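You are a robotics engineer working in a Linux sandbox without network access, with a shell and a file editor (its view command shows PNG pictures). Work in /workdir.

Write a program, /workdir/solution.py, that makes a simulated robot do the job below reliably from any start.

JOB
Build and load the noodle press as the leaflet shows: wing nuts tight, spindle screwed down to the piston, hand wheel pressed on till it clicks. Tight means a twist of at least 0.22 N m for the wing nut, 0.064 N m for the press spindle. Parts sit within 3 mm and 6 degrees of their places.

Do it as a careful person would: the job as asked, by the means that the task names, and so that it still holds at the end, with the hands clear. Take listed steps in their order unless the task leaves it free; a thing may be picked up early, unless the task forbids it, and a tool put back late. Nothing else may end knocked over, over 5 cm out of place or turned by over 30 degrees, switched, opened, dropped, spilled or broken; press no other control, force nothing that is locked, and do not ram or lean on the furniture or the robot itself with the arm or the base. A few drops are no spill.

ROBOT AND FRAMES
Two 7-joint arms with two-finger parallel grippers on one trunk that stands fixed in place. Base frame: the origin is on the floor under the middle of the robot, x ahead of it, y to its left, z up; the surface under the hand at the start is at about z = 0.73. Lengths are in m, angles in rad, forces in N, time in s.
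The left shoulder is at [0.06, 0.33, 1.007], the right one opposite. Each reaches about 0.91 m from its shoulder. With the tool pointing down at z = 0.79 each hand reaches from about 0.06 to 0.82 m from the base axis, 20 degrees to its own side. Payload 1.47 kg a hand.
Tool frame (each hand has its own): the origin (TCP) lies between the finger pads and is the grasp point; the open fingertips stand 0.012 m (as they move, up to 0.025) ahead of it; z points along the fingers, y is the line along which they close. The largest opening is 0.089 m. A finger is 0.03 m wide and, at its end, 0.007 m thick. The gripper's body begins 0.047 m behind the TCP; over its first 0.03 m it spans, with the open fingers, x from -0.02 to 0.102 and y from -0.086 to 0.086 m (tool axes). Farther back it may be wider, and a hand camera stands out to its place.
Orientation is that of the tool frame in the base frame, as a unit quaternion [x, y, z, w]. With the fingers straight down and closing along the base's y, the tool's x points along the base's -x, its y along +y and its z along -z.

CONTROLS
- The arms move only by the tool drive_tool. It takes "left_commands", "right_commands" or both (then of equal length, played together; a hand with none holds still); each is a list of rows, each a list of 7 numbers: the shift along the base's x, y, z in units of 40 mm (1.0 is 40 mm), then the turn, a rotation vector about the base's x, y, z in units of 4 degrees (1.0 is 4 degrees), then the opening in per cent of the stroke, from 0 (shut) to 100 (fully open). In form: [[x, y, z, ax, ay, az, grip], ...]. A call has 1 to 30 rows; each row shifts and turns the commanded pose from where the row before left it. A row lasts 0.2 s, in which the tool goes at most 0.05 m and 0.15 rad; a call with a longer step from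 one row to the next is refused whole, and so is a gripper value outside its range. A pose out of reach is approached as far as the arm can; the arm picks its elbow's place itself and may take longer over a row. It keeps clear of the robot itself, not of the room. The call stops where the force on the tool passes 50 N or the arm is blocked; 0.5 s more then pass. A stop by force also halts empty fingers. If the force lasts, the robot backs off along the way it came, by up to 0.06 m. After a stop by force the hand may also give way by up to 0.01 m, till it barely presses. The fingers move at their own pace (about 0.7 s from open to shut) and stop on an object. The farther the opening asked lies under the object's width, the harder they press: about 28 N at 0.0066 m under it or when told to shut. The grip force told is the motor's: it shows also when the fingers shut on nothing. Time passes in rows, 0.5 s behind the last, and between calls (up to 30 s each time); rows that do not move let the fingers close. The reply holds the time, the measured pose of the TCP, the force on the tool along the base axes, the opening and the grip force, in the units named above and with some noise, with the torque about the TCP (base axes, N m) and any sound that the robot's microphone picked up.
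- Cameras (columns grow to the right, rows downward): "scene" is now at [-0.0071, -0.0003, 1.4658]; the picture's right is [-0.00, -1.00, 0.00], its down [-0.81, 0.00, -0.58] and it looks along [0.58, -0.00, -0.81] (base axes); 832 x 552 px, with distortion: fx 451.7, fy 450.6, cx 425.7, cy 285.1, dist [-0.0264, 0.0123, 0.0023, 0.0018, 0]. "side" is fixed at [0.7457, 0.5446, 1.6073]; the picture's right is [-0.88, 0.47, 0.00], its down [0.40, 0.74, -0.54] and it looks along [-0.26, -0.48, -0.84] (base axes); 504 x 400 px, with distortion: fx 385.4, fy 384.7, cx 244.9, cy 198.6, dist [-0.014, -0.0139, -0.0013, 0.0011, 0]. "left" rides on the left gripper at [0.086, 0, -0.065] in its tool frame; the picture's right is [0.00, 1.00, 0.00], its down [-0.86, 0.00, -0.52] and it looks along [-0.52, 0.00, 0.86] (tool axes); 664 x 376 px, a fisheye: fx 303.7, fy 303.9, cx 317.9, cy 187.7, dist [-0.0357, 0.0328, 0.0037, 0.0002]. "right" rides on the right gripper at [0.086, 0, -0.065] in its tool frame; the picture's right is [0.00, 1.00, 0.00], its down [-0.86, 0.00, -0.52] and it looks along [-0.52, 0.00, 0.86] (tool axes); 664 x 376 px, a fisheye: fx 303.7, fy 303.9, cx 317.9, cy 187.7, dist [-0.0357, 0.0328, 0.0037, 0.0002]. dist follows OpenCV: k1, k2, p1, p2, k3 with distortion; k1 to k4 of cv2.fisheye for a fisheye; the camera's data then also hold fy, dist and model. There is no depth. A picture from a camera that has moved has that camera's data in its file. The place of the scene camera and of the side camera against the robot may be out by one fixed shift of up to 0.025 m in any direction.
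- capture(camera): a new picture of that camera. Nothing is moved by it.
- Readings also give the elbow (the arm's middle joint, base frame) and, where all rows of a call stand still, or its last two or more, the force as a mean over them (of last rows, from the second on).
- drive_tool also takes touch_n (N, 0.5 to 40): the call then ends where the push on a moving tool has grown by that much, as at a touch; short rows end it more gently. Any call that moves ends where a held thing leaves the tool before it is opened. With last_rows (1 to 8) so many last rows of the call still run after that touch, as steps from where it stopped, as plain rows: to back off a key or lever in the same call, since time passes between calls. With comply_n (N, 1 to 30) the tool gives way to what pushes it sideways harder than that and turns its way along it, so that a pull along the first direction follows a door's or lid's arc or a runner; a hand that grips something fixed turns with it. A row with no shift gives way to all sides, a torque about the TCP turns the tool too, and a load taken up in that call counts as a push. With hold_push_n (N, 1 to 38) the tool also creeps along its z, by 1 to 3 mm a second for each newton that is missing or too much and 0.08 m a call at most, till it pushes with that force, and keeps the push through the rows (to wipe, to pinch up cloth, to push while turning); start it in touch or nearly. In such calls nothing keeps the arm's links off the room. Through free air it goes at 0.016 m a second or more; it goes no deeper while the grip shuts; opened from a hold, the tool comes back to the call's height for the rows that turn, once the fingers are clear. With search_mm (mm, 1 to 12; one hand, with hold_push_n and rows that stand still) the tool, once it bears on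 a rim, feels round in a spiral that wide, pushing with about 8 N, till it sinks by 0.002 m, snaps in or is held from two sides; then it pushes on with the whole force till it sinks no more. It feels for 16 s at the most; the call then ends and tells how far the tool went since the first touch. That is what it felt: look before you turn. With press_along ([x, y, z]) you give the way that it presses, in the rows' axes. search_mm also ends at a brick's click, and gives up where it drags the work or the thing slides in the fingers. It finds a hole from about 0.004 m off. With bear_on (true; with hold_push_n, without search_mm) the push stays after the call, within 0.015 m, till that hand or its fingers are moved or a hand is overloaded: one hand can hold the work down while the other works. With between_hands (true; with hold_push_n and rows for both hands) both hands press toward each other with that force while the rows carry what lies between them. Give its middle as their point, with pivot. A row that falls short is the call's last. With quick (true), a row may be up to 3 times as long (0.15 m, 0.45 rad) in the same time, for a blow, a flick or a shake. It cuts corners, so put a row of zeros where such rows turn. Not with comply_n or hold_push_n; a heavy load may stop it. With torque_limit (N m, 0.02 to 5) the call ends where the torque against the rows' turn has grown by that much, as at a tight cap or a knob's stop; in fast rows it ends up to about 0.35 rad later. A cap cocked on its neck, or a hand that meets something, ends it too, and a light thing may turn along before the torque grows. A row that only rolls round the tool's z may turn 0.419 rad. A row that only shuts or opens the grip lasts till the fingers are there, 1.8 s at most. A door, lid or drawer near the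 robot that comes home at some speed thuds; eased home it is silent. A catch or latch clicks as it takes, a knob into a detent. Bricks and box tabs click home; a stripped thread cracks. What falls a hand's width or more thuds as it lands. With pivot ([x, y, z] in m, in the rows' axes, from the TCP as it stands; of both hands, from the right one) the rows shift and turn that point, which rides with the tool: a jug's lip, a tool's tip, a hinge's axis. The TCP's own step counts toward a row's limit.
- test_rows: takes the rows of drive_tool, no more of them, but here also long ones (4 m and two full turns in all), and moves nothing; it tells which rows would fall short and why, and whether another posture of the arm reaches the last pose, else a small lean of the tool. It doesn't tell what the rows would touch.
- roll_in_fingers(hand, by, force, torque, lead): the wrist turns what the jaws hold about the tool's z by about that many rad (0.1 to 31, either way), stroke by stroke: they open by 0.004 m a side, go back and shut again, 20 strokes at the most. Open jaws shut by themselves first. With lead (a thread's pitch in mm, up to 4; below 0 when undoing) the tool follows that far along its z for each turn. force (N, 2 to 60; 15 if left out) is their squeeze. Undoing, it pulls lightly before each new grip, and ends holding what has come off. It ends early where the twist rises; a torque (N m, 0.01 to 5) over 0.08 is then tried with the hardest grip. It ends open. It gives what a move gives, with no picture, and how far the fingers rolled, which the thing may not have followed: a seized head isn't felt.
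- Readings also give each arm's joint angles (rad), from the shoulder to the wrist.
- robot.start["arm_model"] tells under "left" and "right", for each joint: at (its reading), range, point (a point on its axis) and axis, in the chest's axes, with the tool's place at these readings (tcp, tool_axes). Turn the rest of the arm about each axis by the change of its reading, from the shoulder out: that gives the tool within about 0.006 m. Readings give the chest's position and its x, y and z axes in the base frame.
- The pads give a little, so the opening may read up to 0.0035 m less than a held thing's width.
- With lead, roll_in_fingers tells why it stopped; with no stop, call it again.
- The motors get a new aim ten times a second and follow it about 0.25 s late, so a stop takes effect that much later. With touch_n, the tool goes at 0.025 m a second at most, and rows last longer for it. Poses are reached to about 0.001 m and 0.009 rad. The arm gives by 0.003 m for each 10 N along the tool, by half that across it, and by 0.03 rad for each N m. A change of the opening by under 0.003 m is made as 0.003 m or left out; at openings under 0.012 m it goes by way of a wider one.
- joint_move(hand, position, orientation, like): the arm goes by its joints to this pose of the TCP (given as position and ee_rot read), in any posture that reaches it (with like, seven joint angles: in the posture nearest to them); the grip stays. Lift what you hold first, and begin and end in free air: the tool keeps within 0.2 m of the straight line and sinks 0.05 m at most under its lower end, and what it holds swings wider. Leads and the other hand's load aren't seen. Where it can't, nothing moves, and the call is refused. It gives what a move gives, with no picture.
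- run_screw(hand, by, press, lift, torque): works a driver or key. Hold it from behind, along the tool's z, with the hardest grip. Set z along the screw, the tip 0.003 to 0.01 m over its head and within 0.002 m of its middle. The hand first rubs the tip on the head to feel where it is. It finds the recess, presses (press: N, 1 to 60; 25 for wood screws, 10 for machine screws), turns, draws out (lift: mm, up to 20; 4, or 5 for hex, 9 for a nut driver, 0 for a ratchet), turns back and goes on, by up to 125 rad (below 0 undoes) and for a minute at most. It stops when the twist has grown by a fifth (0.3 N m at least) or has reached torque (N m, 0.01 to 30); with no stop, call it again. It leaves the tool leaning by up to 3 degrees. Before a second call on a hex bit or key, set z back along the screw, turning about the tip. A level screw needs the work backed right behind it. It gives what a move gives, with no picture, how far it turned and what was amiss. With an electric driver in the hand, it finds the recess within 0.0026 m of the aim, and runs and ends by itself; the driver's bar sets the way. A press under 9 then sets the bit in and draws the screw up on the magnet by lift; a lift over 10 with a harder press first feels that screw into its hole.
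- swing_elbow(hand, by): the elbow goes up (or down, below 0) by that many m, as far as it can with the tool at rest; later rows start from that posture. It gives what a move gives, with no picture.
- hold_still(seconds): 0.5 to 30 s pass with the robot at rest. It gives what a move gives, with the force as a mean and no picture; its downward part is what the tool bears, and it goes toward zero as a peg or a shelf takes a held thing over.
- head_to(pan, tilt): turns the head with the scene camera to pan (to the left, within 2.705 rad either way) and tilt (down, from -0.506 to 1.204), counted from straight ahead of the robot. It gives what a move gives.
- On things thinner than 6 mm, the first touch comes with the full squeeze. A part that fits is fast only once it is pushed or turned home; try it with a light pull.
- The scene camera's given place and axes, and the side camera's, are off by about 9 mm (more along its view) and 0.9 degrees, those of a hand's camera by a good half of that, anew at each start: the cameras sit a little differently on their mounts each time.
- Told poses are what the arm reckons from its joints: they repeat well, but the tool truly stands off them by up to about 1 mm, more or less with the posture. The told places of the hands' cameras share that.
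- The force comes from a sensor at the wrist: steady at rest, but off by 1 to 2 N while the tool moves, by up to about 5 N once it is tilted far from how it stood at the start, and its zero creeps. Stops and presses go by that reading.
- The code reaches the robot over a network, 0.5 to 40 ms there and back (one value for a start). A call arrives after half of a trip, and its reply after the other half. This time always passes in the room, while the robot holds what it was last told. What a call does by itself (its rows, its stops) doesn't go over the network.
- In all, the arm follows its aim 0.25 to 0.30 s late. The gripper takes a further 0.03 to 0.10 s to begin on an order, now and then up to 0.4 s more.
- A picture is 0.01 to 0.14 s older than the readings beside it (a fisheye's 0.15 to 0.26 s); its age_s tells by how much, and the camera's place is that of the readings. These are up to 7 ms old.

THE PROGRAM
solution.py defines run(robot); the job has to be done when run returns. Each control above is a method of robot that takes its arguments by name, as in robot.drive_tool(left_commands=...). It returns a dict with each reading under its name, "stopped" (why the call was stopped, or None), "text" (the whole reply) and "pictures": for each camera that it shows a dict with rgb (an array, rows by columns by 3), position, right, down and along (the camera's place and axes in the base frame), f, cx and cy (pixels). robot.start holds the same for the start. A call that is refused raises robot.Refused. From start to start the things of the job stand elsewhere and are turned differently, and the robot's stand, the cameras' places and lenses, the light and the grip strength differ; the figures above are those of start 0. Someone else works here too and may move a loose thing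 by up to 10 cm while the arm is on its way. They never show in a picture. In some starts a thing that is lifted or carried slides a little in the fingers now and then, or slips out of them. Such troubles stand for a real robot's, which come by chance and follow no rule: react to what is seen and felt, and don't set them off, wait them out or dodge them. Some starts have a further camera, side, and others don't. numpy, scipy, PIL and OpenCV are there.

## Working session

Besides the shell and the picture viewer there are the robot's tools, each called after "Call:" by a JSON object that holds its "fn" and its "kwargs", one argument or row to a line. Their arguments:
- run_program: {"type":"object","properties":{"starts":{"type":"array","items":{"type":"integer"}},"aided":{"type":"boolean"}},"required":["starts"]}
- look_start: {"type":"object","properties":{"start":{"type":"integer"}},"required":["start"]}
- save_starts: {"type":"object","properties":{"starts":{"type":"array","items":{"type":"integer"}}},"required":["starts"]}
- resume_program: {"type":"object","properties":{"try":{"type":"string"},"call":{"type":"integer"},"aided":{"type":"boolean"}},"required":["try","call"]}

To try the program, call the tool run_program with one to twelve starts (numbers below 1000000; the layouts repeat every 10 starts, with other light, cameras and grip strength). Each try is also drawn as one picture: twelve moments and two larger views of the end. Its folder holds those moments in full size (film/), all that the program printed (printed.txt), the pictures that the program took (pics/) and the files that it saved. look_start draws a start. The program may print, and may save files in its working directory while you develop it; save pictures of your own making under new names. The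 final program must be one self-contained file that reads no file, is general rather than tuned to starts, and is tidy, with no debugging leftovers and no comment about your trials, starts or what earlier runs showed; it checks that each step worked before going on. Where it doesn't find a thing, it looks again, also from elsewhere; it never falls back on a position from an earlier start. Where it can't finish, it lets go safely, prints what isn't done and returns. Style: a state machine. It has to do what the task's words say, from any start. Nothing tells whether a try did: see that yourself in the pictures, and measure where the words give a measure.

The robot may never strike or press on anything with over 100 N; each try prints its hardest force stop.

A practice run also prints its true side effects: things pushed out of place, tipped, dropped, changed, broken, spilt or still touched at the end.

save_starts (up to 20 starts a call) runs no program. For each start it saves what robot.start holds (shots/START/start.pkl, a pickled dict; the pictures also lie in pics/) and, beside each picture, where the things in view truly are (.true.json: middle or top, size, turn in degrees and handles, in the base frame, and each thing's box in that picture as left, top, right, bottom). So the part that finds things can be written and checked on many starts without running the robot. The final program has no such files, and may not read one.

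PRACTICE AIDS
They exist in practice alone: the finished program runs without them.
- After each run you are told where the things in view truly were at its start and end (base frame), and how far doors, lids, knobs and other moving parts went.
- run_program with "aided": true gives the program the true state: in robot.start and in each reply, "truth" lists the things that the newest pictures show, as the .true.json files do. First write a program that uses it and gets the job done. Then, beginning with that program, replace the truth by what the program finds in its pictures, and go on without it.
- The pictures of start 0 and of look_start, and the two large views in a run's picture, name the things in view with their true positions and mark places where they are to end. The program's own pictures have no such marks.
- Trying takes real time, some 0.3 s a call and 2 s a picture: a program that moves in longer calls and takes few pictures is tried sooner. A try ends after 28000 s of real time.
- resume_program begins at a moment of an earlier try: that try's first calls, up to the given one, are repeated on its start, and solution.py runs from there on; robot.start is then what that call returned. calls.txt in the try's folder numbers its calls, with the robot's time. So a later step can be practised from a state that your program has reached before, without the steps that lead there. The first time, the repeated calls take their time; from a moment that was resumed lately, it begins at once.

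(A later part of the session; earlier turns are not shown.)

```bash
cd /workdir && cat src/00_head.py src/10_geometry.py src/20_parts.py
```

```text
"""Builds and loads the noodle press as its leaflet shows."""

import functools
import itertools
from dataclasses import dataclass, field, replace

import cv2
import numpy as np
from scipy.optimize import least_squares
from scipy.spatial import cKDTree
from scipy.spatial.transform import Rotation

# ---------------------------------------------------------------- geometry

UP = np.array([0.0, 0.0, 1.0])
SKIN_STEP = 0.004
EDGE_STEP = 0.003
GRAZE = 0.0003
RANDOM = np.random.default_rng(0)


def frame(position=(0, 0, 0), rotation=None):
    pose = np.eye(4)
    pose[:3, 3] = position
    if rotation is not None:
        pose[:3, :3] = rotation
    return pose


def turn(axes, *degrees):
    return frame(rotation=Rotation.from_euler(axes, np.squeeze(degrees), degrees=True).as_matrix())


def standing(x, y, z, yaw=0.0):
    return frame((x, y, z)) @ turn("z", yaw)


def carry(pose, points):
    return np.asarray(points) @ pose[:3, :3].T + pose[:3, 3]


def shifted(pose, shift):
    return frame(shift) @ pose


def twisted(pose, twist):
    """The pose shifted by twist[:3] and turned about its own origin by twist[3:]."""
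    return frame(pose[:3, 3] + twist[:3], Rotation.from_rotvec(twist[3:]).as_matrix() @ pose[:3, :3])


def yaw_of(pose):
    """Heading of the x axis in degrees, taken from the y axis so that a lean does not disturb it."""
    return np.degrees(np.arctan2(-pose[0, 1], pose[1, 1]))


def tilt_of(pose):
    return np.degrees(np.arccos(np.clip(pose[2, 2], -1, 1)))


def gap(a, b):
    return float(np.linalg.norm(a[:3, 3] - b[:3, 3]))


def wrapped(degrees, period=360.0):
    return (degrees + period / 2) % period - period / 2


def spaced(low, high, step):
    return np.linspace(low, high, max(2, int(np.ceil(abs(high - low) / step)) + 1))


def grid(*axes):
    return np.stack(np.meshgrid(*axes, indexing="ij"), -1).reshape(-1, len(axes))


def noise(*size):
    return RANDOM.standard_normal(size)


def segment(a, b):
    """Points inside the line from a to b, each with the line's direction."""
    a, b = np.asarray(a, float), np.asarray(b, float)
    length = np.linalg.norm(b - a)
    count = max(1, int(length / EDGE_STEP))
    along = (np.arange(count)[:, None] + 0.5) / count
    return np.hstack([a + along * (b - a), np.tile((b - a) / length, (count, 1))])


class Tube:
    """An upright cylinder with an optional bore."""

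    def __init__(self, colour, outer, inner, low, high, x=0.0, y=0.0, drawn=True):
        self.colour, self.outer, self.inner, self.low, self.high = colour, outer, inner, low, high
        self.centre, self.drawn = np.array([x, y, 0.0]), drawn

    def circle(self, radius, z, step):
        count = max(16, int(2 * np.pi * radius / step))
        angle = np.arange(count) * 2 * np.pi / count
        cos, sin = np.cos(angle), np.sin(angle)
        return np.column_stack([self.centre[0] + radius * cos, self.centre[1] + radius * sin, z + 0 * cos,
                                -sin, cos, 0 * cos])

    def edges(self):
        radii = [self.outer, self.inner] if self.inner else [self.outer]
        return np.vstack([self.circle(r, z, EDGE_STEP) for r in radii for z in (self.low, self.high)])

    def patches(self):
        """Small convex pieces that make up the solid, each by its corners."""
        rims = np.stack([self.circle(r, z, np.inf)[:, :3] for r in (self.outer, self.inner) for z in (self.low, self.high)], 1)
        return np.hstack([rims, np.roll(rims, 1, 0)])

    def outline(self, eye):
        away = eye[:2] - self.centre[:2]
        distance = np.linalg.norm(away)
        if distance < 1.5 * self.outer:
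            return []
        angles = np.arctan2(away[1], away[0]) + np.arccos(self.outer / distance) * np.array([-1, 1])
        feet = [self.centre + self.outer * np.array([np.cos(a), np.sin(a), 0]) for a in angles]
        return [segment(foot + self.low * UP, foot + self.high * UP) for foot in feet]

    def skin(self):
        walls = [(r, z) for r in (self.outer, self.inner) if r for z in spaced(self.low, self.high, SKIN_STEP)]
        ends = [(r, z) for r in spaced(self.inner, self.outer, SKIN_STEP) for z in (self.low, self.high)]
        return np.vstack([self.circle(r, z, SKIN_STEP)[:, :3] for r, z in sorted(set(walls + ends))])

    def distance(self, points):
        """How far the points are at least outside the solid; below zero inside it."""
        radius = np.linalg.norm(points[:, :2] - self.centre[:2], axis=1)
        bore = self.inner - radius if self.inner else radius - self.outer
        return np.max([radius - self.outer, bore, self.low - points[:, 2], points[:, 2] - self.high], 0)

    def blocks(self, start, ray):
        start = start - self.centre
        a = (ray[:, :2] ** 2).sum(1) + 1e-12
        b = (start[:, :2] * ray[:, :2]).sum(1)
        c = (start[:, :2] ** 2).sum(1)

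        def within(radius):
            root = np.sqrt(np.maximum(b * b - a * (c - radius * radius), 0))
            return (-b - root) / a, (-b + root) / a

        ends = (np.array([[self.low + GRAZE], [self.high - GRAZE]]) - start[:, 2]) / (ray[:, 2] + 1e-12)
        enter, leave = within(self.outer - GRAZE)
        enter = np.maximum(np.maximum(enter, ends.min(0)), 0)
        leave = np.minimum(np.minimum(leave, ends.max(0)), 1)
        if not self.inner:
            return leave > enter
        bore_in, bore_out = within(self.inner + GRAZE)
        return (leave > enter) & ((enter < bore_in) | (leave > bore_out))


class Prism:
    """A convex outline in the x-z plane, drawn out along y."""

    def __init__(self, colour, corners, y_low, y_high, drawn=True):
        self.colour, self.drawn = colour, drawn
        self.sides = (min(y_low, y_high), max(y_low, y_high))
        self.corners = np.array(corners, float)
        self.spans = list(zip(self.corners, np.roll(self.corners, -1, 0)))
        planes = [[0, -1, 0, self.sides[0]], [0, 1, 0, -self.sides[1]]]
        for a, b in self.spans:
            normal = np.array([b[1] - a[1], a[0] - b[0]]) / np.linalg.norm(b - a)
            normal *= np.sign(normal @ (a - self.corners.mean(0)))
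            planes.append([normal[0], 0, normal[1], -normal @ a])
        self.planes = np.array(planes)
        self.vertices = np.array([(x, y, z) for x, z in corners for y in self.sides])

    def edges(self):
        lines = [segment((a[0], y, a[1]), (b[0], y, b[1])) for a, b in self.spans for y in self.sides]
        return np.vstack(lines + [segment((x, self.sides[0], z), (x, self.sides[1], z)) for x, z in self.corners])

    def patches(self):
        return self.edges()[None, :, :3]

    def outline(self, eye):
        return []

    def skin(self):
        low, high = self.corners.min(0), self.corners.max(0)
        ends = grid(spaced(low[0], high[0], SKIN_STEP), self.sides, spaced(low[1], high[1], SKIN_STEP))
        rim = np.vstack([a + spaced(0, 1, SKIN_STEP / np.linalg.norm(b - a))[1:, None] * (b - a) for a, b in self.spans])
        walls = [np.insert(rim, 1, y, axis=1) for y in spaced(*self.sides, SKIN_STEP)[1:-1]]
        return np.vstack([ends[self.distance(ends) < 1e-6], *walls])

    def distance(self, points):
        return (self.planes[:, :3] @ points.T + self.planes[:, 3:]).max(0)

    def blocks(self, start, ray):
        speed = ray @ self.planes[:, :3].T + 1e-12
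        cross = -(start @ self.planes[:, :3].T + self.planes[:, 3] + GRAZE) / speed
        return np.where(speed > 0, cross, 1).min(1) > np.where(speed < 0, cross, 0).max(1)


def box(colour, xs, ys, zs, drawn=True):
    return Prism(colour, [(xs[0], zs[0]), (xs[1], zs[0]), (xs[1], zs[1]), (xs[0], zs[1])], *ys, drawn)


class Shape:
    """A rigid union of solids, with the edges that a camera can see on it and points all over its surface."""

    def __init__(self, *solids):
        self.solids = solids
        skins = [solid.skin() for solid in solids]
        skins = [skin[~self.buried(skin, solid, -1e-4)] for solid, skin in zip(solids, skins)]
        self.skin = np.vstack(skins)
        self.colours = np.concatenate([[solid.colour] * len(skin) for solid, skin in zip(solids, skins)])
        self.low, self.high = self.skin.min(0), self.skin.max(0)
        self.middle = (self.low + self.high) / 2
        self.radius = np.linalg.norm(self.skin - self.middle, axis=1).max()
        self.round = all(isinstance(solid, Tube) for solid in solids)

    def fixed_edges(self):
        return np.vstack([self.exposed(solid, solid.edges()) for solid in self.solids if solid.drawn])

    def halo(self):
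        """Points in the air close around the shape."""
        points = grid(*[spaced(low - 0.007, high + 0.007, 0.003) for low, high in zip(self.low, self.high)])
        return points[self.holds(points, 0.007) & ~self.holds(points, 0.003)]

    def buried(self, points, own, margin):
        return np.any([np.zeros(len(points), bool)] + [s.distance(points) < margin for s in self.solids if s is not own], 0)

    def exposed(self, solid, edges):
        return edges[~self.buried(edges[:, :3], solid, 1e-4)]

    def edges(self, eye):
        outlines = [self.exposed(s, line) for s in self.solids if s.drawn for line in s.outline(eye)]
        return np.vstack([self.fixed_edges, *outlines])

    def holds(self, points, margin=0.0):
        return self.buried(points, None, margin)

    def hides(self, pose, points, eye):
        """Which of the points this shape, standing at the pose, hides from the eye."""
        rays = eye - points
        to_middle = carry(pose, self.middle) - points
        along = np.clip((to_middle * rays).sum(1) / (rays * rays).sum(1), 0, 1)
        near = np.linalg.norm(to_middle - along[:, None] * rays, axis=1) < self.radius
        if near.any():
            start, ray = carry(np.linalg.inv(pose), points[near]), rays[near] @ pose[:3, :3]
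            near[near] = np.any([solid.blocks(start, ray) for solid in self.solids], 0)
        return near


# ---------------------------------------------------------------- the parts and the hand

TABLE = 0.730
PLATE = 0.012
ROD_X, ROD_Y, ROD_TOP = 0.095, 0.014, 0.176
DIE_X, DIE_Y = 0.0885, -0.0315
EYE = 0.012
RIB = 0.024
SIDES = (-1, 1)


def die(colour):
    return Shape(Tube(colour, 0.026, 0.0213, 0.012, 0.024), Tube(colour, 0.0205, 0.017, 0, 0.0119),
                 Tube(colour, 0.0212, 0.017, 0.012, 0.014, drawn=False), Tube(colour, 0.017, 0, 0, 0.003, drawn=False))


def cross_piece(outer, inner, height):
    """The yoke or the bridge: a middle ring with a bar and an eye on either side."""
    bars = [box("steel", (side * (outer - 0.004), side * 0.086), (-0.0105, 0.0105), (0, EYE)) for side in SIDES]
    eyes = [Tube("steel", 0.0147, 0.005, 0, EYE, x=side * ROD_X) for side in SIDES]
    return Shape(Tube("steel", outer, inner, 0, height), *bars, *eyes)


def wing(side):
    corners = [(0.008, 0.001), (0.020, 0.009), (0.021, 0.0215), (0.012, 0.0215), (0.008, 0.010)]
    return Prism("brass", [(side * x, z) for x, z in corners], -0.002, 0.002)


SHAPES = {
    "base": Shape(Tube("green", 0.0425, 0.0405, PLATE, PLATE + 0.001, y=ROD_Y),
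                  box("green", (-0.125, 0.125), (-0.065, 0.065), (0, PLATE)),
                  *[Tube("green", 0.0245, 0.0225, PLATE, PLATE + 0.001, side * DIE_X, DIE_Y) for side in SIDES],
                  *[Tube("chrome", 0.004, 0, PLATE, ROD_TOP, side * ROD_X, ROD_Y) for side in SIDES]),
    "stand": Shape(Tube("beech", 0.018, 0.0067, 0.012, 0.041, x=0.045),
                   box("beech", (-0.085, 0.085), (-0.035, 0.035), (0, 0.012)),
                   box("beech", (-0.046, -0.034), (-0.028, 0.028), (0.012, RIB))),
    "bowl": Shape(Tube("blue", 0.045, 0.042, 0.026, 0.029), Tube("white", 0.043, 0.040, 0.016, 0.0259, drawn=False),
                  Tube("white", 0.040, 0.037, 0.003, 0.016, drawn=False), Tube("white", 0.037, 0, 0, 0.003, drawn=False)),
    "sieve": Shape(Tube("bamboo", 0.0295, 0.0265, 0, 0.038), Tube("bamboo", 0.0264, 0, 0.001, 0.003, drawn=False)),
    "short pillar": Shape(Tube("walnut", 0.0123, 0.005, 0, 0.050)),
    "long pillar": Shape(Tube("walnut", 0.0123, 0.005, 0, 0.070)),
    "yoke": cross_piece(0.0293, 0.0217, EYE),
    "bridge": cross_piece(0.016, 0.0065, 0.020),
    "brass die": die("brass"),
    "copper die": die("copper"),
    "black die": die("black"),
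    "seal": Shape(Tube("red", 0.020, 0.017, 0, 0.004)),
    "barrel": Shape(Tube("brass", 0.020, 0.0173, 0, 0.050)),
    "dough": Shape(Tube("white", 0.016, 0, 0, 0.048)),
    "piston": Shape(Tube("walnut", 0.0165, 0, 0, 0.024)),
    "wing nut": Shape(Tube("brass", 0.009, 0.0043, 0, 0.010), wing(-1), wing(1)),
    "spindle": Shape(Tube("chrome", 0.014, 0, 0.0521, 0.064), Tube("chrome", 0.005, 0, 0, 0.016),
                     Tube("chrome", 0.006, 0, 0.016, 0.052), Tube("chrome", 0.0048, 0, 0.0641, 0.075)),
    "wheel": Shape(Tube("red", 0.029, 0.022, 0, 0.013), Tube("red", 0.0116, 0.0053, 0, 0.014),
                   Tube("red", 0.0219, 0.0117, 0.001, 0.008, drawn=False)),
    "leaflet": Shape(Prism("white", [(0, 0), (0.165, 0), (0.165, 0.286)], -0.212, 0.212)),
}

# Brightness, red over green and green over blue of each material, as logarithms against the table's: middle and spread.
TINTS = {
    "table": ((-0.2, 0.01, 0.02), (0.5, 0.05, 0.09)),
    "side table": ((-0.3, -0.40, -0.10), (0.5, 0.10, 0.10)),
    "brass": ((-0.70, 0.15, 0.65), (0.6, 0.12, 0.28)),
    "copper": ((-0.90, 0.52, 0.23), (0.6, 0.18, 0.20)),
    "black": ((-1.20, -0.10, -0.26), (0.6, 0.08, 0.12)),
    "steel": ((-0.25, -0.10, -0.24), (0.6, 0.05, 0.08)),
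    "chrome": ((-0.35, -0.08, -0.17), (0.6, 0.05, 0.09)),
    "white": ((0.00, -0.07, -0.17), (0.4, 0.04, 0.06)),
    "blue": ((-0.30, -0.11, -0.33), (0.5, 0.06, 0.12)),
    "walnut": ((-0.65, 0.24, 0.13), (0.5, 0.08, 0.12)),
    "red": ((-0.85, 0.75, -0.08), (0.5, 0.30, 0.18)),
    "bamboo": ((-0.70, 0.08, 0.16), (0.4, 0.05, 0.10)),
    "beech": ((-0.30, 0.14, 0.10), (0.4, 0.07, 0.10)),
    "green": ((-0.90, -0.32, -0.14), (0.5, 0.08, 0.10)),
}


def likeness(tint, colour):
    middle, spread = TINTS[colour]
    return np.exp(-0.5 * (((tint - np.float32(middle)) / np.float32(spread)) ** 2).sum(-1))


@dataclass(eq=False)
class Thing:
    kind: str
    pose: np.ndarray
    score: float = 0.0

    @property
    def shape(self):
        return SHAPES[self.kind]

    @property
    def middle(self):
        return carry(self.pose, self.shape.middle)

    @property
    def skin(self):
        return carry(self.pose, self.shape.skin)

    def holds(self, points, margin=0.0):
        return self.shape.holds(carry(np.linalg.inv(self.pose), points), margin)


FULL_OPENING = 0.089
FINGERS = [4, 5, 8, 9]


def fingertip(opening):
    """How far the fingertips stand ahead of the TCP: the fingers swing on links."""
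    return np.sqrt(0.055 ** 2 - (opening / 2 - 0.009) ** 2) - 0.0296


@functools.cache
def hand_shape(opening_mm):
    half, tip = opening_mm / 2000, fingertip(opening_mm / 1000)
    knuckle = np.interp(half, (0, 0.0155, 0.029, 0.0445), (0.055, 0.068, 0.077, 0.087))
    solids = [Prism("dark", [(-0.022, -0.047), (0.022, -0.047), (0.038, -0.14), (0.038, -0.17), (-0.038, -0.17),
                             (-0.038, -0.14)], -0.053, 0.053),
              box("dark", (-0.058, -0.028), (-0.018, 0.018), (-0.135, -0.087)),
              Prism("dark", [(0.076, -0.076), (0.098, -0.063), (0.113, -0.088), (0.091, -0.101)], -0.014, 0.014),
              Prism("dark", [(0.036, -0.116), (0.082, -0.089), (0.088, -0.098), (0.038, -0.129)], -0.006, 0.006)]
    for side in SIDES:
        solids += [box("dark", (-0.015, 0.015), (side * half, side * (half + 0.007)), (tip - 0.008, tip)),
                   box("dark", (-0.016, 0.016), (side * half, side * (half + 0.013)), (tip - 0.045, tip - 0.008)),
                   box("dark", (-0.015, 0.015), (side * half, side * (half + 0.026)), (tip - 0.066, tip - 0.042)),
                   box("dark", (-0.009, 0.009), (side * (half + 0.02), side * knuckle), (tip - 0.092, tip - 0.056))]
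    return Shape(*solids)
```

```bash
cd /workdir && cat src/60_arm.py src/70_plan.py
```

```text
# ---------------------------------------------------------------- the arms

ARM_SPAN = 0.640
WRIST_RANGE = np.radians(155)


class Trouble(Exception):
    """Something did not go as planned; the job takes stock and tries again."""


def pointing(position, heading, lean=0.0, roll=0.0):
    """A tool pose: the camera toward the heading, the gripper leaning toward the camera and rolled sideways."""
    return frame(position) @ turn("ZYX", heading, lean, 180 + roll)


def line(start, goal, step, turn_step=0.12):
    """The poses along the shortest way from the start to the goal, the start left out."""
    twist = np.r_[goal[:3, 3] - start[:3, 3], Rotation.from_matrix(goal[:3, :3] @ start[:3, :3].T).as_rotvec()]
    count = int(max(np.linalg.norm(twist[:3]) / step, np.linalg.norm(twist[3:]) / turn_step)) + 1
    return [twisted(start, twist * (k + 1) / count) for k in range(count)]


class Arm:
    def __init__(self, robot, name, side):
        self.robot, self.name, self.side = robot, name, side
        self.shoulder = np.array([0.06, 0.33 * side, 1.007])
        self.mount = np.eye(4)
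        self.opening = FULL_OPENING
        self.read(robot.start)
        self.aim = self.pose

    def read(self, reply):
        self.reply = reply
        self.pose = frame(reply[f"{self.name}_position"], Rotation.from_quat(reply[f"{self.name}_ee_rot"]).as_matrix())
        self.width = reply[f"{self.name}_width"]
        self.squeeze = reply[f"{self.name}_finger_force"]
        self.force = np.array(reply.get(f"{self.name}_mean force", reply[f"{self.name}_contact_force"]))
        self.torque = np.array(reply[f"{self.name}_torque"])
        self.last_joint = reply[f"{self.name}_joint angles"][6]

    def wrist(self, tools):
        """Where the wrist's middle stands for these tool poses: it sits off the tool's axis, toward the shoulder."""
        along = tools[..., :3, 2]
        flange = tools[..., :3, 3] - 0.247 * along
        inward = self.shoulder - flange
        inward = inward - (inward * along).sum(-1, keepdims=True) * along
        return flange + 0.076 * inward / np.linalg.norm(inward, axis=-1, keepdims=True)

    def stretch(self, tools):
        return np.linalg.norm(self.wrist(tools) - self.shoulder, axis=-1)

    def bearing(self, tools):
        away = tools[..., :3, 3] - 0.247 * tools[..., :3, 2] - self.shoulder
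        return np.arctan2(away[..., 1], away[..., 0])

    def posture(self, tools):
        """Tool poses as position, swing away from straight down and roll of the wrist."""
        along = tools[..., :3, 2]
        axis = np.cross(-UP, along)
        sine = np.linalg.norm(axis, axis=-1, keepdims=True) + 1e-12
        swing = axis / sine * np.arctan2(sine, -along[..., 2:])
        level = Rotation.from_rotvec(-swing).apply(np.array(tools[..., :3, 0]))
        roll = wrapped(np.arctan2(level[..., 1], level[..., 0]) - self.bearing(tools), 2 * np.pi)
        return np.concatenate([tools[..., :3, 3], swing, roll[..., None]], -1)

    def tool_in(self, posture):
        swung = frame(posture[:3], Rotation.from_rotvec(posture[3:6]).as_matrix())
        return swung @ pointing((0, 0, 0), np.degrees(posture[6] + self.bearing(swung @ turn("x", 180))))

    def drawn_in(self, tool):
        """The pose, brought toward the shoulder as far as it takes to be in reach."""
        away = (self.wrist(tool) - self.shoulder) * (1, 1, 0)
        return shifted(tool, -1.1 * max(self.stretch(tool) - ARM_SPAN, 0) * away / np.linalg.norm(away))

    def sweep(self, start, goal):
        """The poses from the start to the goal on a way that never winds the wrist past its end."""
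        first, last = self.posture(start), self.posture(goal)
        if gap(start, self.aim) < 0.3 and np.trace(start[:3, :3].T @ self.aim[:3, :3]) > 2.99:
            first[6] = self.side * self.last_joint + wrapped(first[6] - self.side * self.last_joint, 2 * np.pi)
        change = last - first
        turning = np.linalg.norm(change[3:6]) + abs(change[6] + self.bearing(goal) - self.bearing(start))
        count = int(max(np.linalg.norm(change[:3]) / 0.035, turning / 0.125)) + 1
        return [self.drawn_in(self.tool_in(first + change * k / count)) for k in range(1, count)] + [goal]

    def rows(self, poses):
        steps = zip([self.aim, *poses], poses)
        grip = float(np.clip(100 * self.opening / FULL_OPENING, 0, 100))
        return [[*((b[:3, 3] - a[:3, 3]) / 0.04).tolist(),
                 *(Rotation.from_matrix(b[:3, :3] @ a[:3, :3].T).as_rotvec(degrees=True) / 4).tolist(), grip] for a, b in steps]

    def can_follow(self, poses):
        few = [poses[k] for k in np.unique(np.linspace(0, len(poses) - 1, 30).round().astype(int))]
        try:
            reply = self.robot.test_rows(**{f"{self.name}_commands": self.rows(few)})
        except self.robot.Refused:
            return True
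        return "fall short" not in reply["text"]

    def drive(self, poses, **options):
        """Goes through the poses, a row for each; tells why the arm stopped on the way, if it did."""
        for first in range(0, len(poses), 30):
            batch = poses[first:first + 30]
            self.read(self.robot.drive_tool(**{f"{self.name}_commands": self.rows(batch)}, **options))
            self.aim = batch[-1]
            if self.reply["stopped"] or gap(self.aim, self.pose) > 0.012:
                self.aim = self.pose
                return self.reply["stopped"] or "the arm fell short"
        return None

    def follow(self, poses):
        """Goes through the poses in free air and comes to rest."""
        dense = [pose for a, b in zip([self.aim, *poses], poses) for pose in line(a, b, 0.045, 0.14)]
        stopped = self.drive(dense + poses[-1:] * 3)
        if stopped:
            raise Trouble(stopped)
        self.aim = line(self.aim, self.pose, np.inf, np.inf)[0] if gap(self.aim, self.pose) > 0.003 else self.eased()

    def eased(self):
        """The aim, moved part of the way to the reading: the joints' coarse steps average out, a lasting offset does not."""
        turn_off = Rotation.from_matrix(self.pose[:3, :3] @ self.aim[:3, :3].T).as_rotvec()
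        return twisted(self.aim, 0.35 * np.r_[self.pose[:3, 3] - self.aim[:3, 3], turn_off])

    def move(self, goal, step=0.015):
        self.follow(line(self.aim, goal, step, 0.08))

    def feel(self, goal, step, push=3.5):
        """Goes toward the goal until the tool touches something; tells whether it did."""
        stopped = self.drive(line(self.aim, goal, step, 0.03) + [goal], touch_n=push)
        if stopped and "force on the tool" not in stopped:
            raise Trouble(stopped)
        return bool(stopped)

    def set_opening(self, opening):
        self.opening = min(opening, FULL_OPENING)
        self.drive([self.aim] * 3)

    def look(self):
        picture = self.robot.capture(camera=self.name)["pictures"][self.name]
        return View(picture, self.pose, self.width, self.mount)


# ---------------------------------------------------------------- grasps

@dataclass(frozen=True)
class Patch:
    """Where the pads may press on a part: a rectangle across the closing line, in the part's frame turned by the yaw."""
    width: float
    zs: tuple
    xs: tuple = (0.0, 0.0)
    y: float = 0.0
    yaw: float = 0.0
    roll: float = 0.0
    cost: float = 0.0


@dataclass(frozen=True, eq=False)
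class Grasp:
    pose: np.ndarray
    width: float
    cost: float

    @property
    def coaxial(self):
        return self.pose[2, 2] < -0.999 and np.linalg.norm(self.pose[:2, 3]) < 0.001


def bar_patches(nearest, rolls):
    return [Patch(0.021, (0.002, EYE), (x - 0.014, x + 0.014), roll=roll, cost=5 * abs(x) + abs(roll) / 25)
            for middle in (nearest, 0.063) for x in (-middle, middle) for roll in rolls]


DIE_PATCHES = [Patch(0.052, (0.0135, 0.024))]
PATCHES = {
    "bowl": [Patch(0.006, (0.014, 0.029), y=side * 0.0405, roll=-side * 12) for side in SIDES],
    "sieve": [Patch(0.059, (0.005, 0.038))],
    "short pillar": [Patch(0.0246, (0.015, 0.050))],
    "long pillar": [Patch(0.0246, (0.030, 0.070))],
    "yoke": bar_patches(0.047, (0, -15, 15)),
    "bridge": bar_patches(0.034, (0, -12, 12, -22, 22)),
    "brass die": DIE_PATCHES,
    "copper die": DIE_PATCHES,
    "black die": DIE_PATCHES,
    "seal": [Patch(0.040, (-0.001, 0.009))],
    "barrel": [Patch(0.040, (0.015, 0.050))],
    "dough": [Patch(0.032, (0.025, 0.046))],
    "piston": [Patch(0.033, (0.004, 0.024))],
    "wing nut": [Patch(0.018, (0.0015, 0.010)), *[Patch(0.041, (0.009, 0.021), yaw=yaw, cost=0.5) for yaw in (75, 90, 105)]],
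    "spindle": [Patch(0.028, (0.052, 0.064)), Patch(0.012, (0.020, 0.048), cost=1.0)],
    "wheel": [Patch(0.058, (0.002, 0.013))],
}


@functools.cache
def grasps(kind):
    """All the ways to hold a part, the surest first. The more of a patch the pads cover, the surer the hold."""
    found, itself = [], Obstacles(SHAPES[kind].skin)
    for patch in PATCHES[kind]:
        spots = np.insert(grid(spaced(*patch.xs, 0.002), spaced(*patch.zs, 0.001)), 1, patch.y, axis=1)
        leans = np.arange(-112.5, 113, 7.5) if SHAPES[kind].round else np.arange(-52.5, 53, 7.5)
        for lean, aside, height in itertools.product(leans, (0, -0.007, 0.007), np.arange(*patch.zs, 0.003)):
            deeper = 0.008 * (abs(lean) > 55)
            tips = pointing((np.mean(patch.xs), patch.y, height), 0, lean, patch.roll) @ frame((aside, 0, deeper))
            local = carry(np.linalg.inv(tips), spots)
            covered = spots[(np.abs(local[:, 0]) < 0.0145) & (local[:, 2] < 1e-4) & (local[:, 2] > -0.03)]
            extent = np.ptp(covered[:, 2]) if len(covered) else 0
            pose = turn("z", patch.yaw) @ tips @ frame((0, 0, -fingertip(patch.width)))
            if extent > 0.0055 and itself.room(pose[None], patch.width + 0.005).min() > 0.0005:
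                found.append(Grasp(pose, patch.width, patch.cost + 3 * np.exp(-extent / 0.008) + 25 * abs(aside)))
    return sorted(found, key=lambda grasp: grasp.cost)


def alike_poses(kind, pose):
    """The poses in which the part looks the same as in this one."""
    if not SHAPES[kind].round:
        return np.array([pose, pose @ turn("z", 180)])
    if tilt_of(pose) > 5:
        pose = pose @ turn("z", np.degrees(np.arctan2(pose[2, 1], pose[2, 0])))
    return np.array([pose @ turn("z", yaw) for yaw in range(0, 360, 15)])


# ---------------------------------------------------------------- room to move

ROOMY = 0.025
HOVER = 0.07
GROUND = 0.0012


class Obstacles:
    """Points on everything that the hand must keep clear of."""

    def __init__(self, points):
        self.points = points

    def around(self, place, radius=0.25):
        return Obstacles(self.points[(np.abs(self.points - place).max(1) < radius) | (self.points[:, 2] > TABLE + 0.15)])

    def sparse(self):
        cells = np.floor(self.points / 0.012).astype(int) @ (1, 1000, 1000000)
        return Obstacles(self.points[np.unique(cells, return_index=True)[1]])

    def distances(self, shape, poses, most=ROOMY):
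        """For each pose of the shape and each of its solids: how far it is at least from the nearest point."""
        local = (self.points - poses[:, None, :3, 3]) @ poses[:, :3, :3]
        close = np.ones(local.shape[:2], bool)
        for axis in range(3):
            close &= (local[..., axis] > shape.low[axis] - most) & (local[..., axis] < shape.high[axis] + most)
        least, local, counts = np.full((len(poses), len(shape.solids)), most), local[close], close.sum(1)
        if len(local):
            distances = np.column_stack([solid.distance(local) for solid in shape.solids])
            least[counts > 0] = np.minimum.reduceat(distances, (np.cumsum(counts) - counts)[counts > 0]).clip(max=most)
        return least

    def room(self, tools, opening, most=ROOMY):
        """For each tool pose: the room around the fingers, and that around the rest of the hand."""
        distances = self.distances(hand_shape(round(1000 * opening)), tools, most)
        return np.column_stack([distances[:, FINGERS].min(1), np.delete(distances, FINGERS, 1).min(1)])

    def passable(self, tools, opening):
        """A quick test that rules out the tool poses in which the hand is plainly in the way."""
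        rooms = np.minimum(self.sparse.room(tools, opening, 0.005), ground_room(tools, opening) - (GROUND, 0.004))
        return (rooms > (0, 0.004)).all(1)

    def forearm_room(self, arm, tool):
        wrist, tall = arm.wrist(tool), self.sparse.points[self.sparse.points[:, 2] > TABLE + 0.06]
        joints = np.array([carry(tool, (0, 0, -0.2)), carry(tool, (0, 0, -0.26)),
                           *(wrist + share * (arm.shoulder - wrist) for share in (0, 0.1, 0.2, 0.3, 0.4))])
        return min(np.sqrt(((tall[:, None] - joints) ** 2).sum(2).min(initial=1)), joints[:, 2].min() - TABLE) - 0.06


def ground_room(tools, opening):
    """For each tool pose: how high the fingers and the rest of the hand stand over the table."""
    vertices = [solid.vertices for solid in hand_shape(round(1000 * opening)).solids]
    lowest = np.column_stack([(tools[:, 2, :3] @ corners.T).min(1) for corners in vertices]) + tools[:, 2, 3:] - TABLE
    return np.column_stack([lowest[:, FINGERS].min(1), np.delete(lowest, FINGERS, 1).min(1)])


def tightness(fingers, body):
    """The cost of so little room around the hand."""
    if fingers < 0.001 or body < 0.004:
        return np.inf
    return 0.6 * max(1 - fingers / 0.005, 0) ** 2 + 2.5 * max(1 - body / 0.02, 0) ** 2


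def strain(arm, tools):
    """The cost of these tool poses for the arm."""
    postures, stretch = arm.posture(tools), arm.stretch(tools)
    swing, roll = np.degrees(np.linalg.norm(postures[:, 3:6], axis=1)), np.abs(postures[:, 6])
    outward = ((tools[:, :3, 3] - arm.shoulder) * tools[:, :3, 2])[:, :2].sum(1)
    cost = (0.4 * (swing / 45) ** 2 + 1.5 * np.maximum(1 - (ARM_SPAN - stretch) / 0.03, 0) ** 2
            + 0.2 * (roll / WRIST_RANGE) ** 4 + 2 * np.maximum(-outward, 0) + 2 * np.maximum(0.35 - stretch, 0))
    return np.where((stretch < ARM_SPAN) & (stretch > 0.22) & (roll < WRIST_RANGE) & (swing < 80), cost, np.inf)


@dataclass
class Stance:
    """How the hand takes or leaves a part: the part's pose, how wide the fingers stand and how far the part is let fall."""
    cost: float
    part: np.ndarray = None
    opening: float = 0.0
    drop: float = 0.0


@dataclass
class Plan:
    arm: Arm
    thing: Thing
    grasp: Grasp
    take: Stance
    leave: Stance
    seat: "Seat"

    @property
    def cost(self):
        return self.grasp.cost + self.take.cost + self.leave.cost


@dataclass
class Seat:
    """Where a part is to go: the poses it may have there, the height at which it first meets what receives it,
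    and how far it may be let slide down the rest of the way."""
    poses: np.ndarray
    mouth: float
    slide: float = 0.0
    upright_hand: bool = False


def backed_off(tool, distance):
    return tool @ frame((0, 0, -distance))


class Planner:
    """Chooses the arm and the grasp with which one thing is taken from where it is and left at a seat."""

    def __init__(self, thing, others, clutter):
        self.thing = thing
        self.others = Obstacles(np.vstack([other.skin for other in others]))
        self.near = self.others.around(thing.middle)
        self.itself = Obstacles(thing.skin)
        self.clutter = Obstacles(clutter).around(thing.middle)
        self.poses = alike_poses(thing.kind, thing.pose)
        self.taking = functools.cache(self.taking)

    def cost_to_take(self, arm, tool, width, opening):
        way = np.array([backed_off(tool, distance) for distance in (0, 0.02, 0.045, HOVER)])
        fingers, body = np.vstack([self.near.room(way, opening), self.near.room(way[:1], width),
                                   self.itself.room(way, opening) + (0.001, 0.008)]).min(0)
        unknown = self.clutter.room(way[:1], opening).min()
        return tightness(fingers, min(body, self.near.forearm_room(arm, tool))) + 2 * np.clip(1 - unknown / 0.008, 0, 1)

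    def taking(self, arm, grasp):
        tools = self.poses @ grasp.pose
        costs, best = strain(arm, tools), Stance(np.inf)
        order = np.argsort(costs)[:np.isfinite(costs).sum()]
        for k in order[self.near.passable(tools[order], grasp.width)]:
            for spare in (0.022, 0.012):
                cost, opening = costs[k] + 30 * (0.022 - spare), min(grasp.width + spare, FULL_OPENING)
                if cost < best.cost - 0.05:
                    cost += self.cost_to_take(arm, tools[k], grasp.width, opening)
                    best = min(best, Stance(cost, self.poses[k], opening), key=lambda stance: stance.cost)
        return best

    @staticmethod
    def cost_to_leave(near, arm, tool, width, opening, rise):
        down = np.array([shifted(tool, height * UP) for height in spaced(0, rise, 0.025)])
        away = np.array([backed_off(tool, distance) for distance in (0, 0.02, 0.05)])
        fingers, body = np.vstack([near.room(down, width), near.room(away, opening)]).min(0)
        return tightness(fingers, min(body, near.forearm_room(arm, tool)))

    def leaving(self, arm, grasp, seat, near, budget):
        tools, best = seat.poses @ grasp.pose, Stance(budget)
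        rise = seat.mouth - seat.poses[0, 2, 3] + 0.03
        costs = np.maximum(strain(arm, tools), strain(arm, frame(rise * UP) @ tools))
        opening = min(grasp.width + 0.009, FULL_OPENING)
        drops = np.array([drop for drop in DROPS if drop <= seat.slide])
        order = np.argsort(costs)[:(costs < budget).sum()]
        for k in order[near.passable(frame(drops[-1] * UP) @ tools[order], grasp.width)][:8]:
            raised = np.array([shifted(tools[k], drop * UP) for drop in drops])
            clear = near.passable(raised, grasp.width) if costs[k] < best.cost - 0.05 else []
            for drop, tool in list(zip(drops[clear], raised[clear]))[:3]:
                cost = costs[k] + 30 * drop
                if cost < best.cost - 0.05:
                    cost += self.cost_to_leave(near, arm, tool, grasp.width, opening, rise - drop)
                    best = min(best, Stance(cost, seat.poses[k], opening, drop), key=lambda stance: stance.cost)
        return best

    def plan(self, arms, seat, shunned=(), limit=7.0):
        """The cheapest plan under the limit, or None. Shunned are the pairs of an arm and a grasp that have failed."""
        near, best = self.others.around(seat.poses[0, :3, 3] + 0.05 * UP), None
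        usable = [grasp for grasp in grasps(self.thing.kind) if grasp.coaxial or not seat.upright_hand]
        held = np.array([grasp.pose for grasp in usable])
        options = []
        for arm in arms:
            taking, leaving = (strain(arm, (poses @ held[:, None]).reshape(-1, 4, 4)).reshape(len(held), -1).min(1)
                               for poses in (self.poses, seat.poses))
            options += [(grasp.cost + a + b, b, arm, grasp) for grasp, a, b in zip(usable, taking, leaving)]
        for least, leaving, arm, grasp in sorted(options, key=lambda option: option[0]):
            if least >= limit:
                break
            take = self.taking(arm, grasp)
            if grasp.cost + take.cost + leaving >= limit or (arm, grasp) in shunned:
                continue
            leave = self.leaving(arm, grasp, seat, near, limit - grasp.cost - take.cost)
            if leave.part is not None:
                best = Plan(arm, self.thing, grasp, take, leave, seat)
                limit = 0.9 * best.cost - 0.1
        return best


DROPS = (0.0, 0.003, 0.006, 0.010, 0.014, 0.018, 0.022, 0.026, 0.030, 0.035, 0.040, 0.050, 0.060)


def route(arm, start, goal, obstacles, opening, load=None):
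    """The lowest way from one tool pose to another that leaves room around the hand and its load (shape, pose in hand)."""
    def room(tools):
        tools = np.array(tools)
        carried = obstacles.sparse.distances(load[0], tools @ load[1]).min() if load else ROOMY
        return min(obstacles.sparse.room(tools, opening).min(), ground_room(tools, opening).min(), carried,
                   *(obstacles.forearm_room(arm, tool) for tool in tools))

    wanted, best = min(0.022, room([start, goal]) - 0.002), (-np.inf, None)
    for height in (0.0, 0.84, 0.88, 0.92, 0.96, 1.0, 1.04, 1.08):
        ends = [arm.drawn_in(shifted(pose, (height - pose[2, 3]) * UP)) if height > pose[2, 3] else pose for pose in (start, goal)]
        poses = line(start, ends[0], 0.03) + ends[:1] + arm.sweep(*ends) + ends[1:] + line(ends[1], goal, 0.03)
        least = room([pose for a, b in zip([start, *poses], poses) for pose in line(a, b, 0.02, 0.1)])
        if least >= wanted:
            return poses
        best = max(best, (least, poses), key=lambda option: option[0])
    if best[0] < min(wanted, 0.006):
        raise Trouble("there is no free way for the hand")
    return best[1]
```

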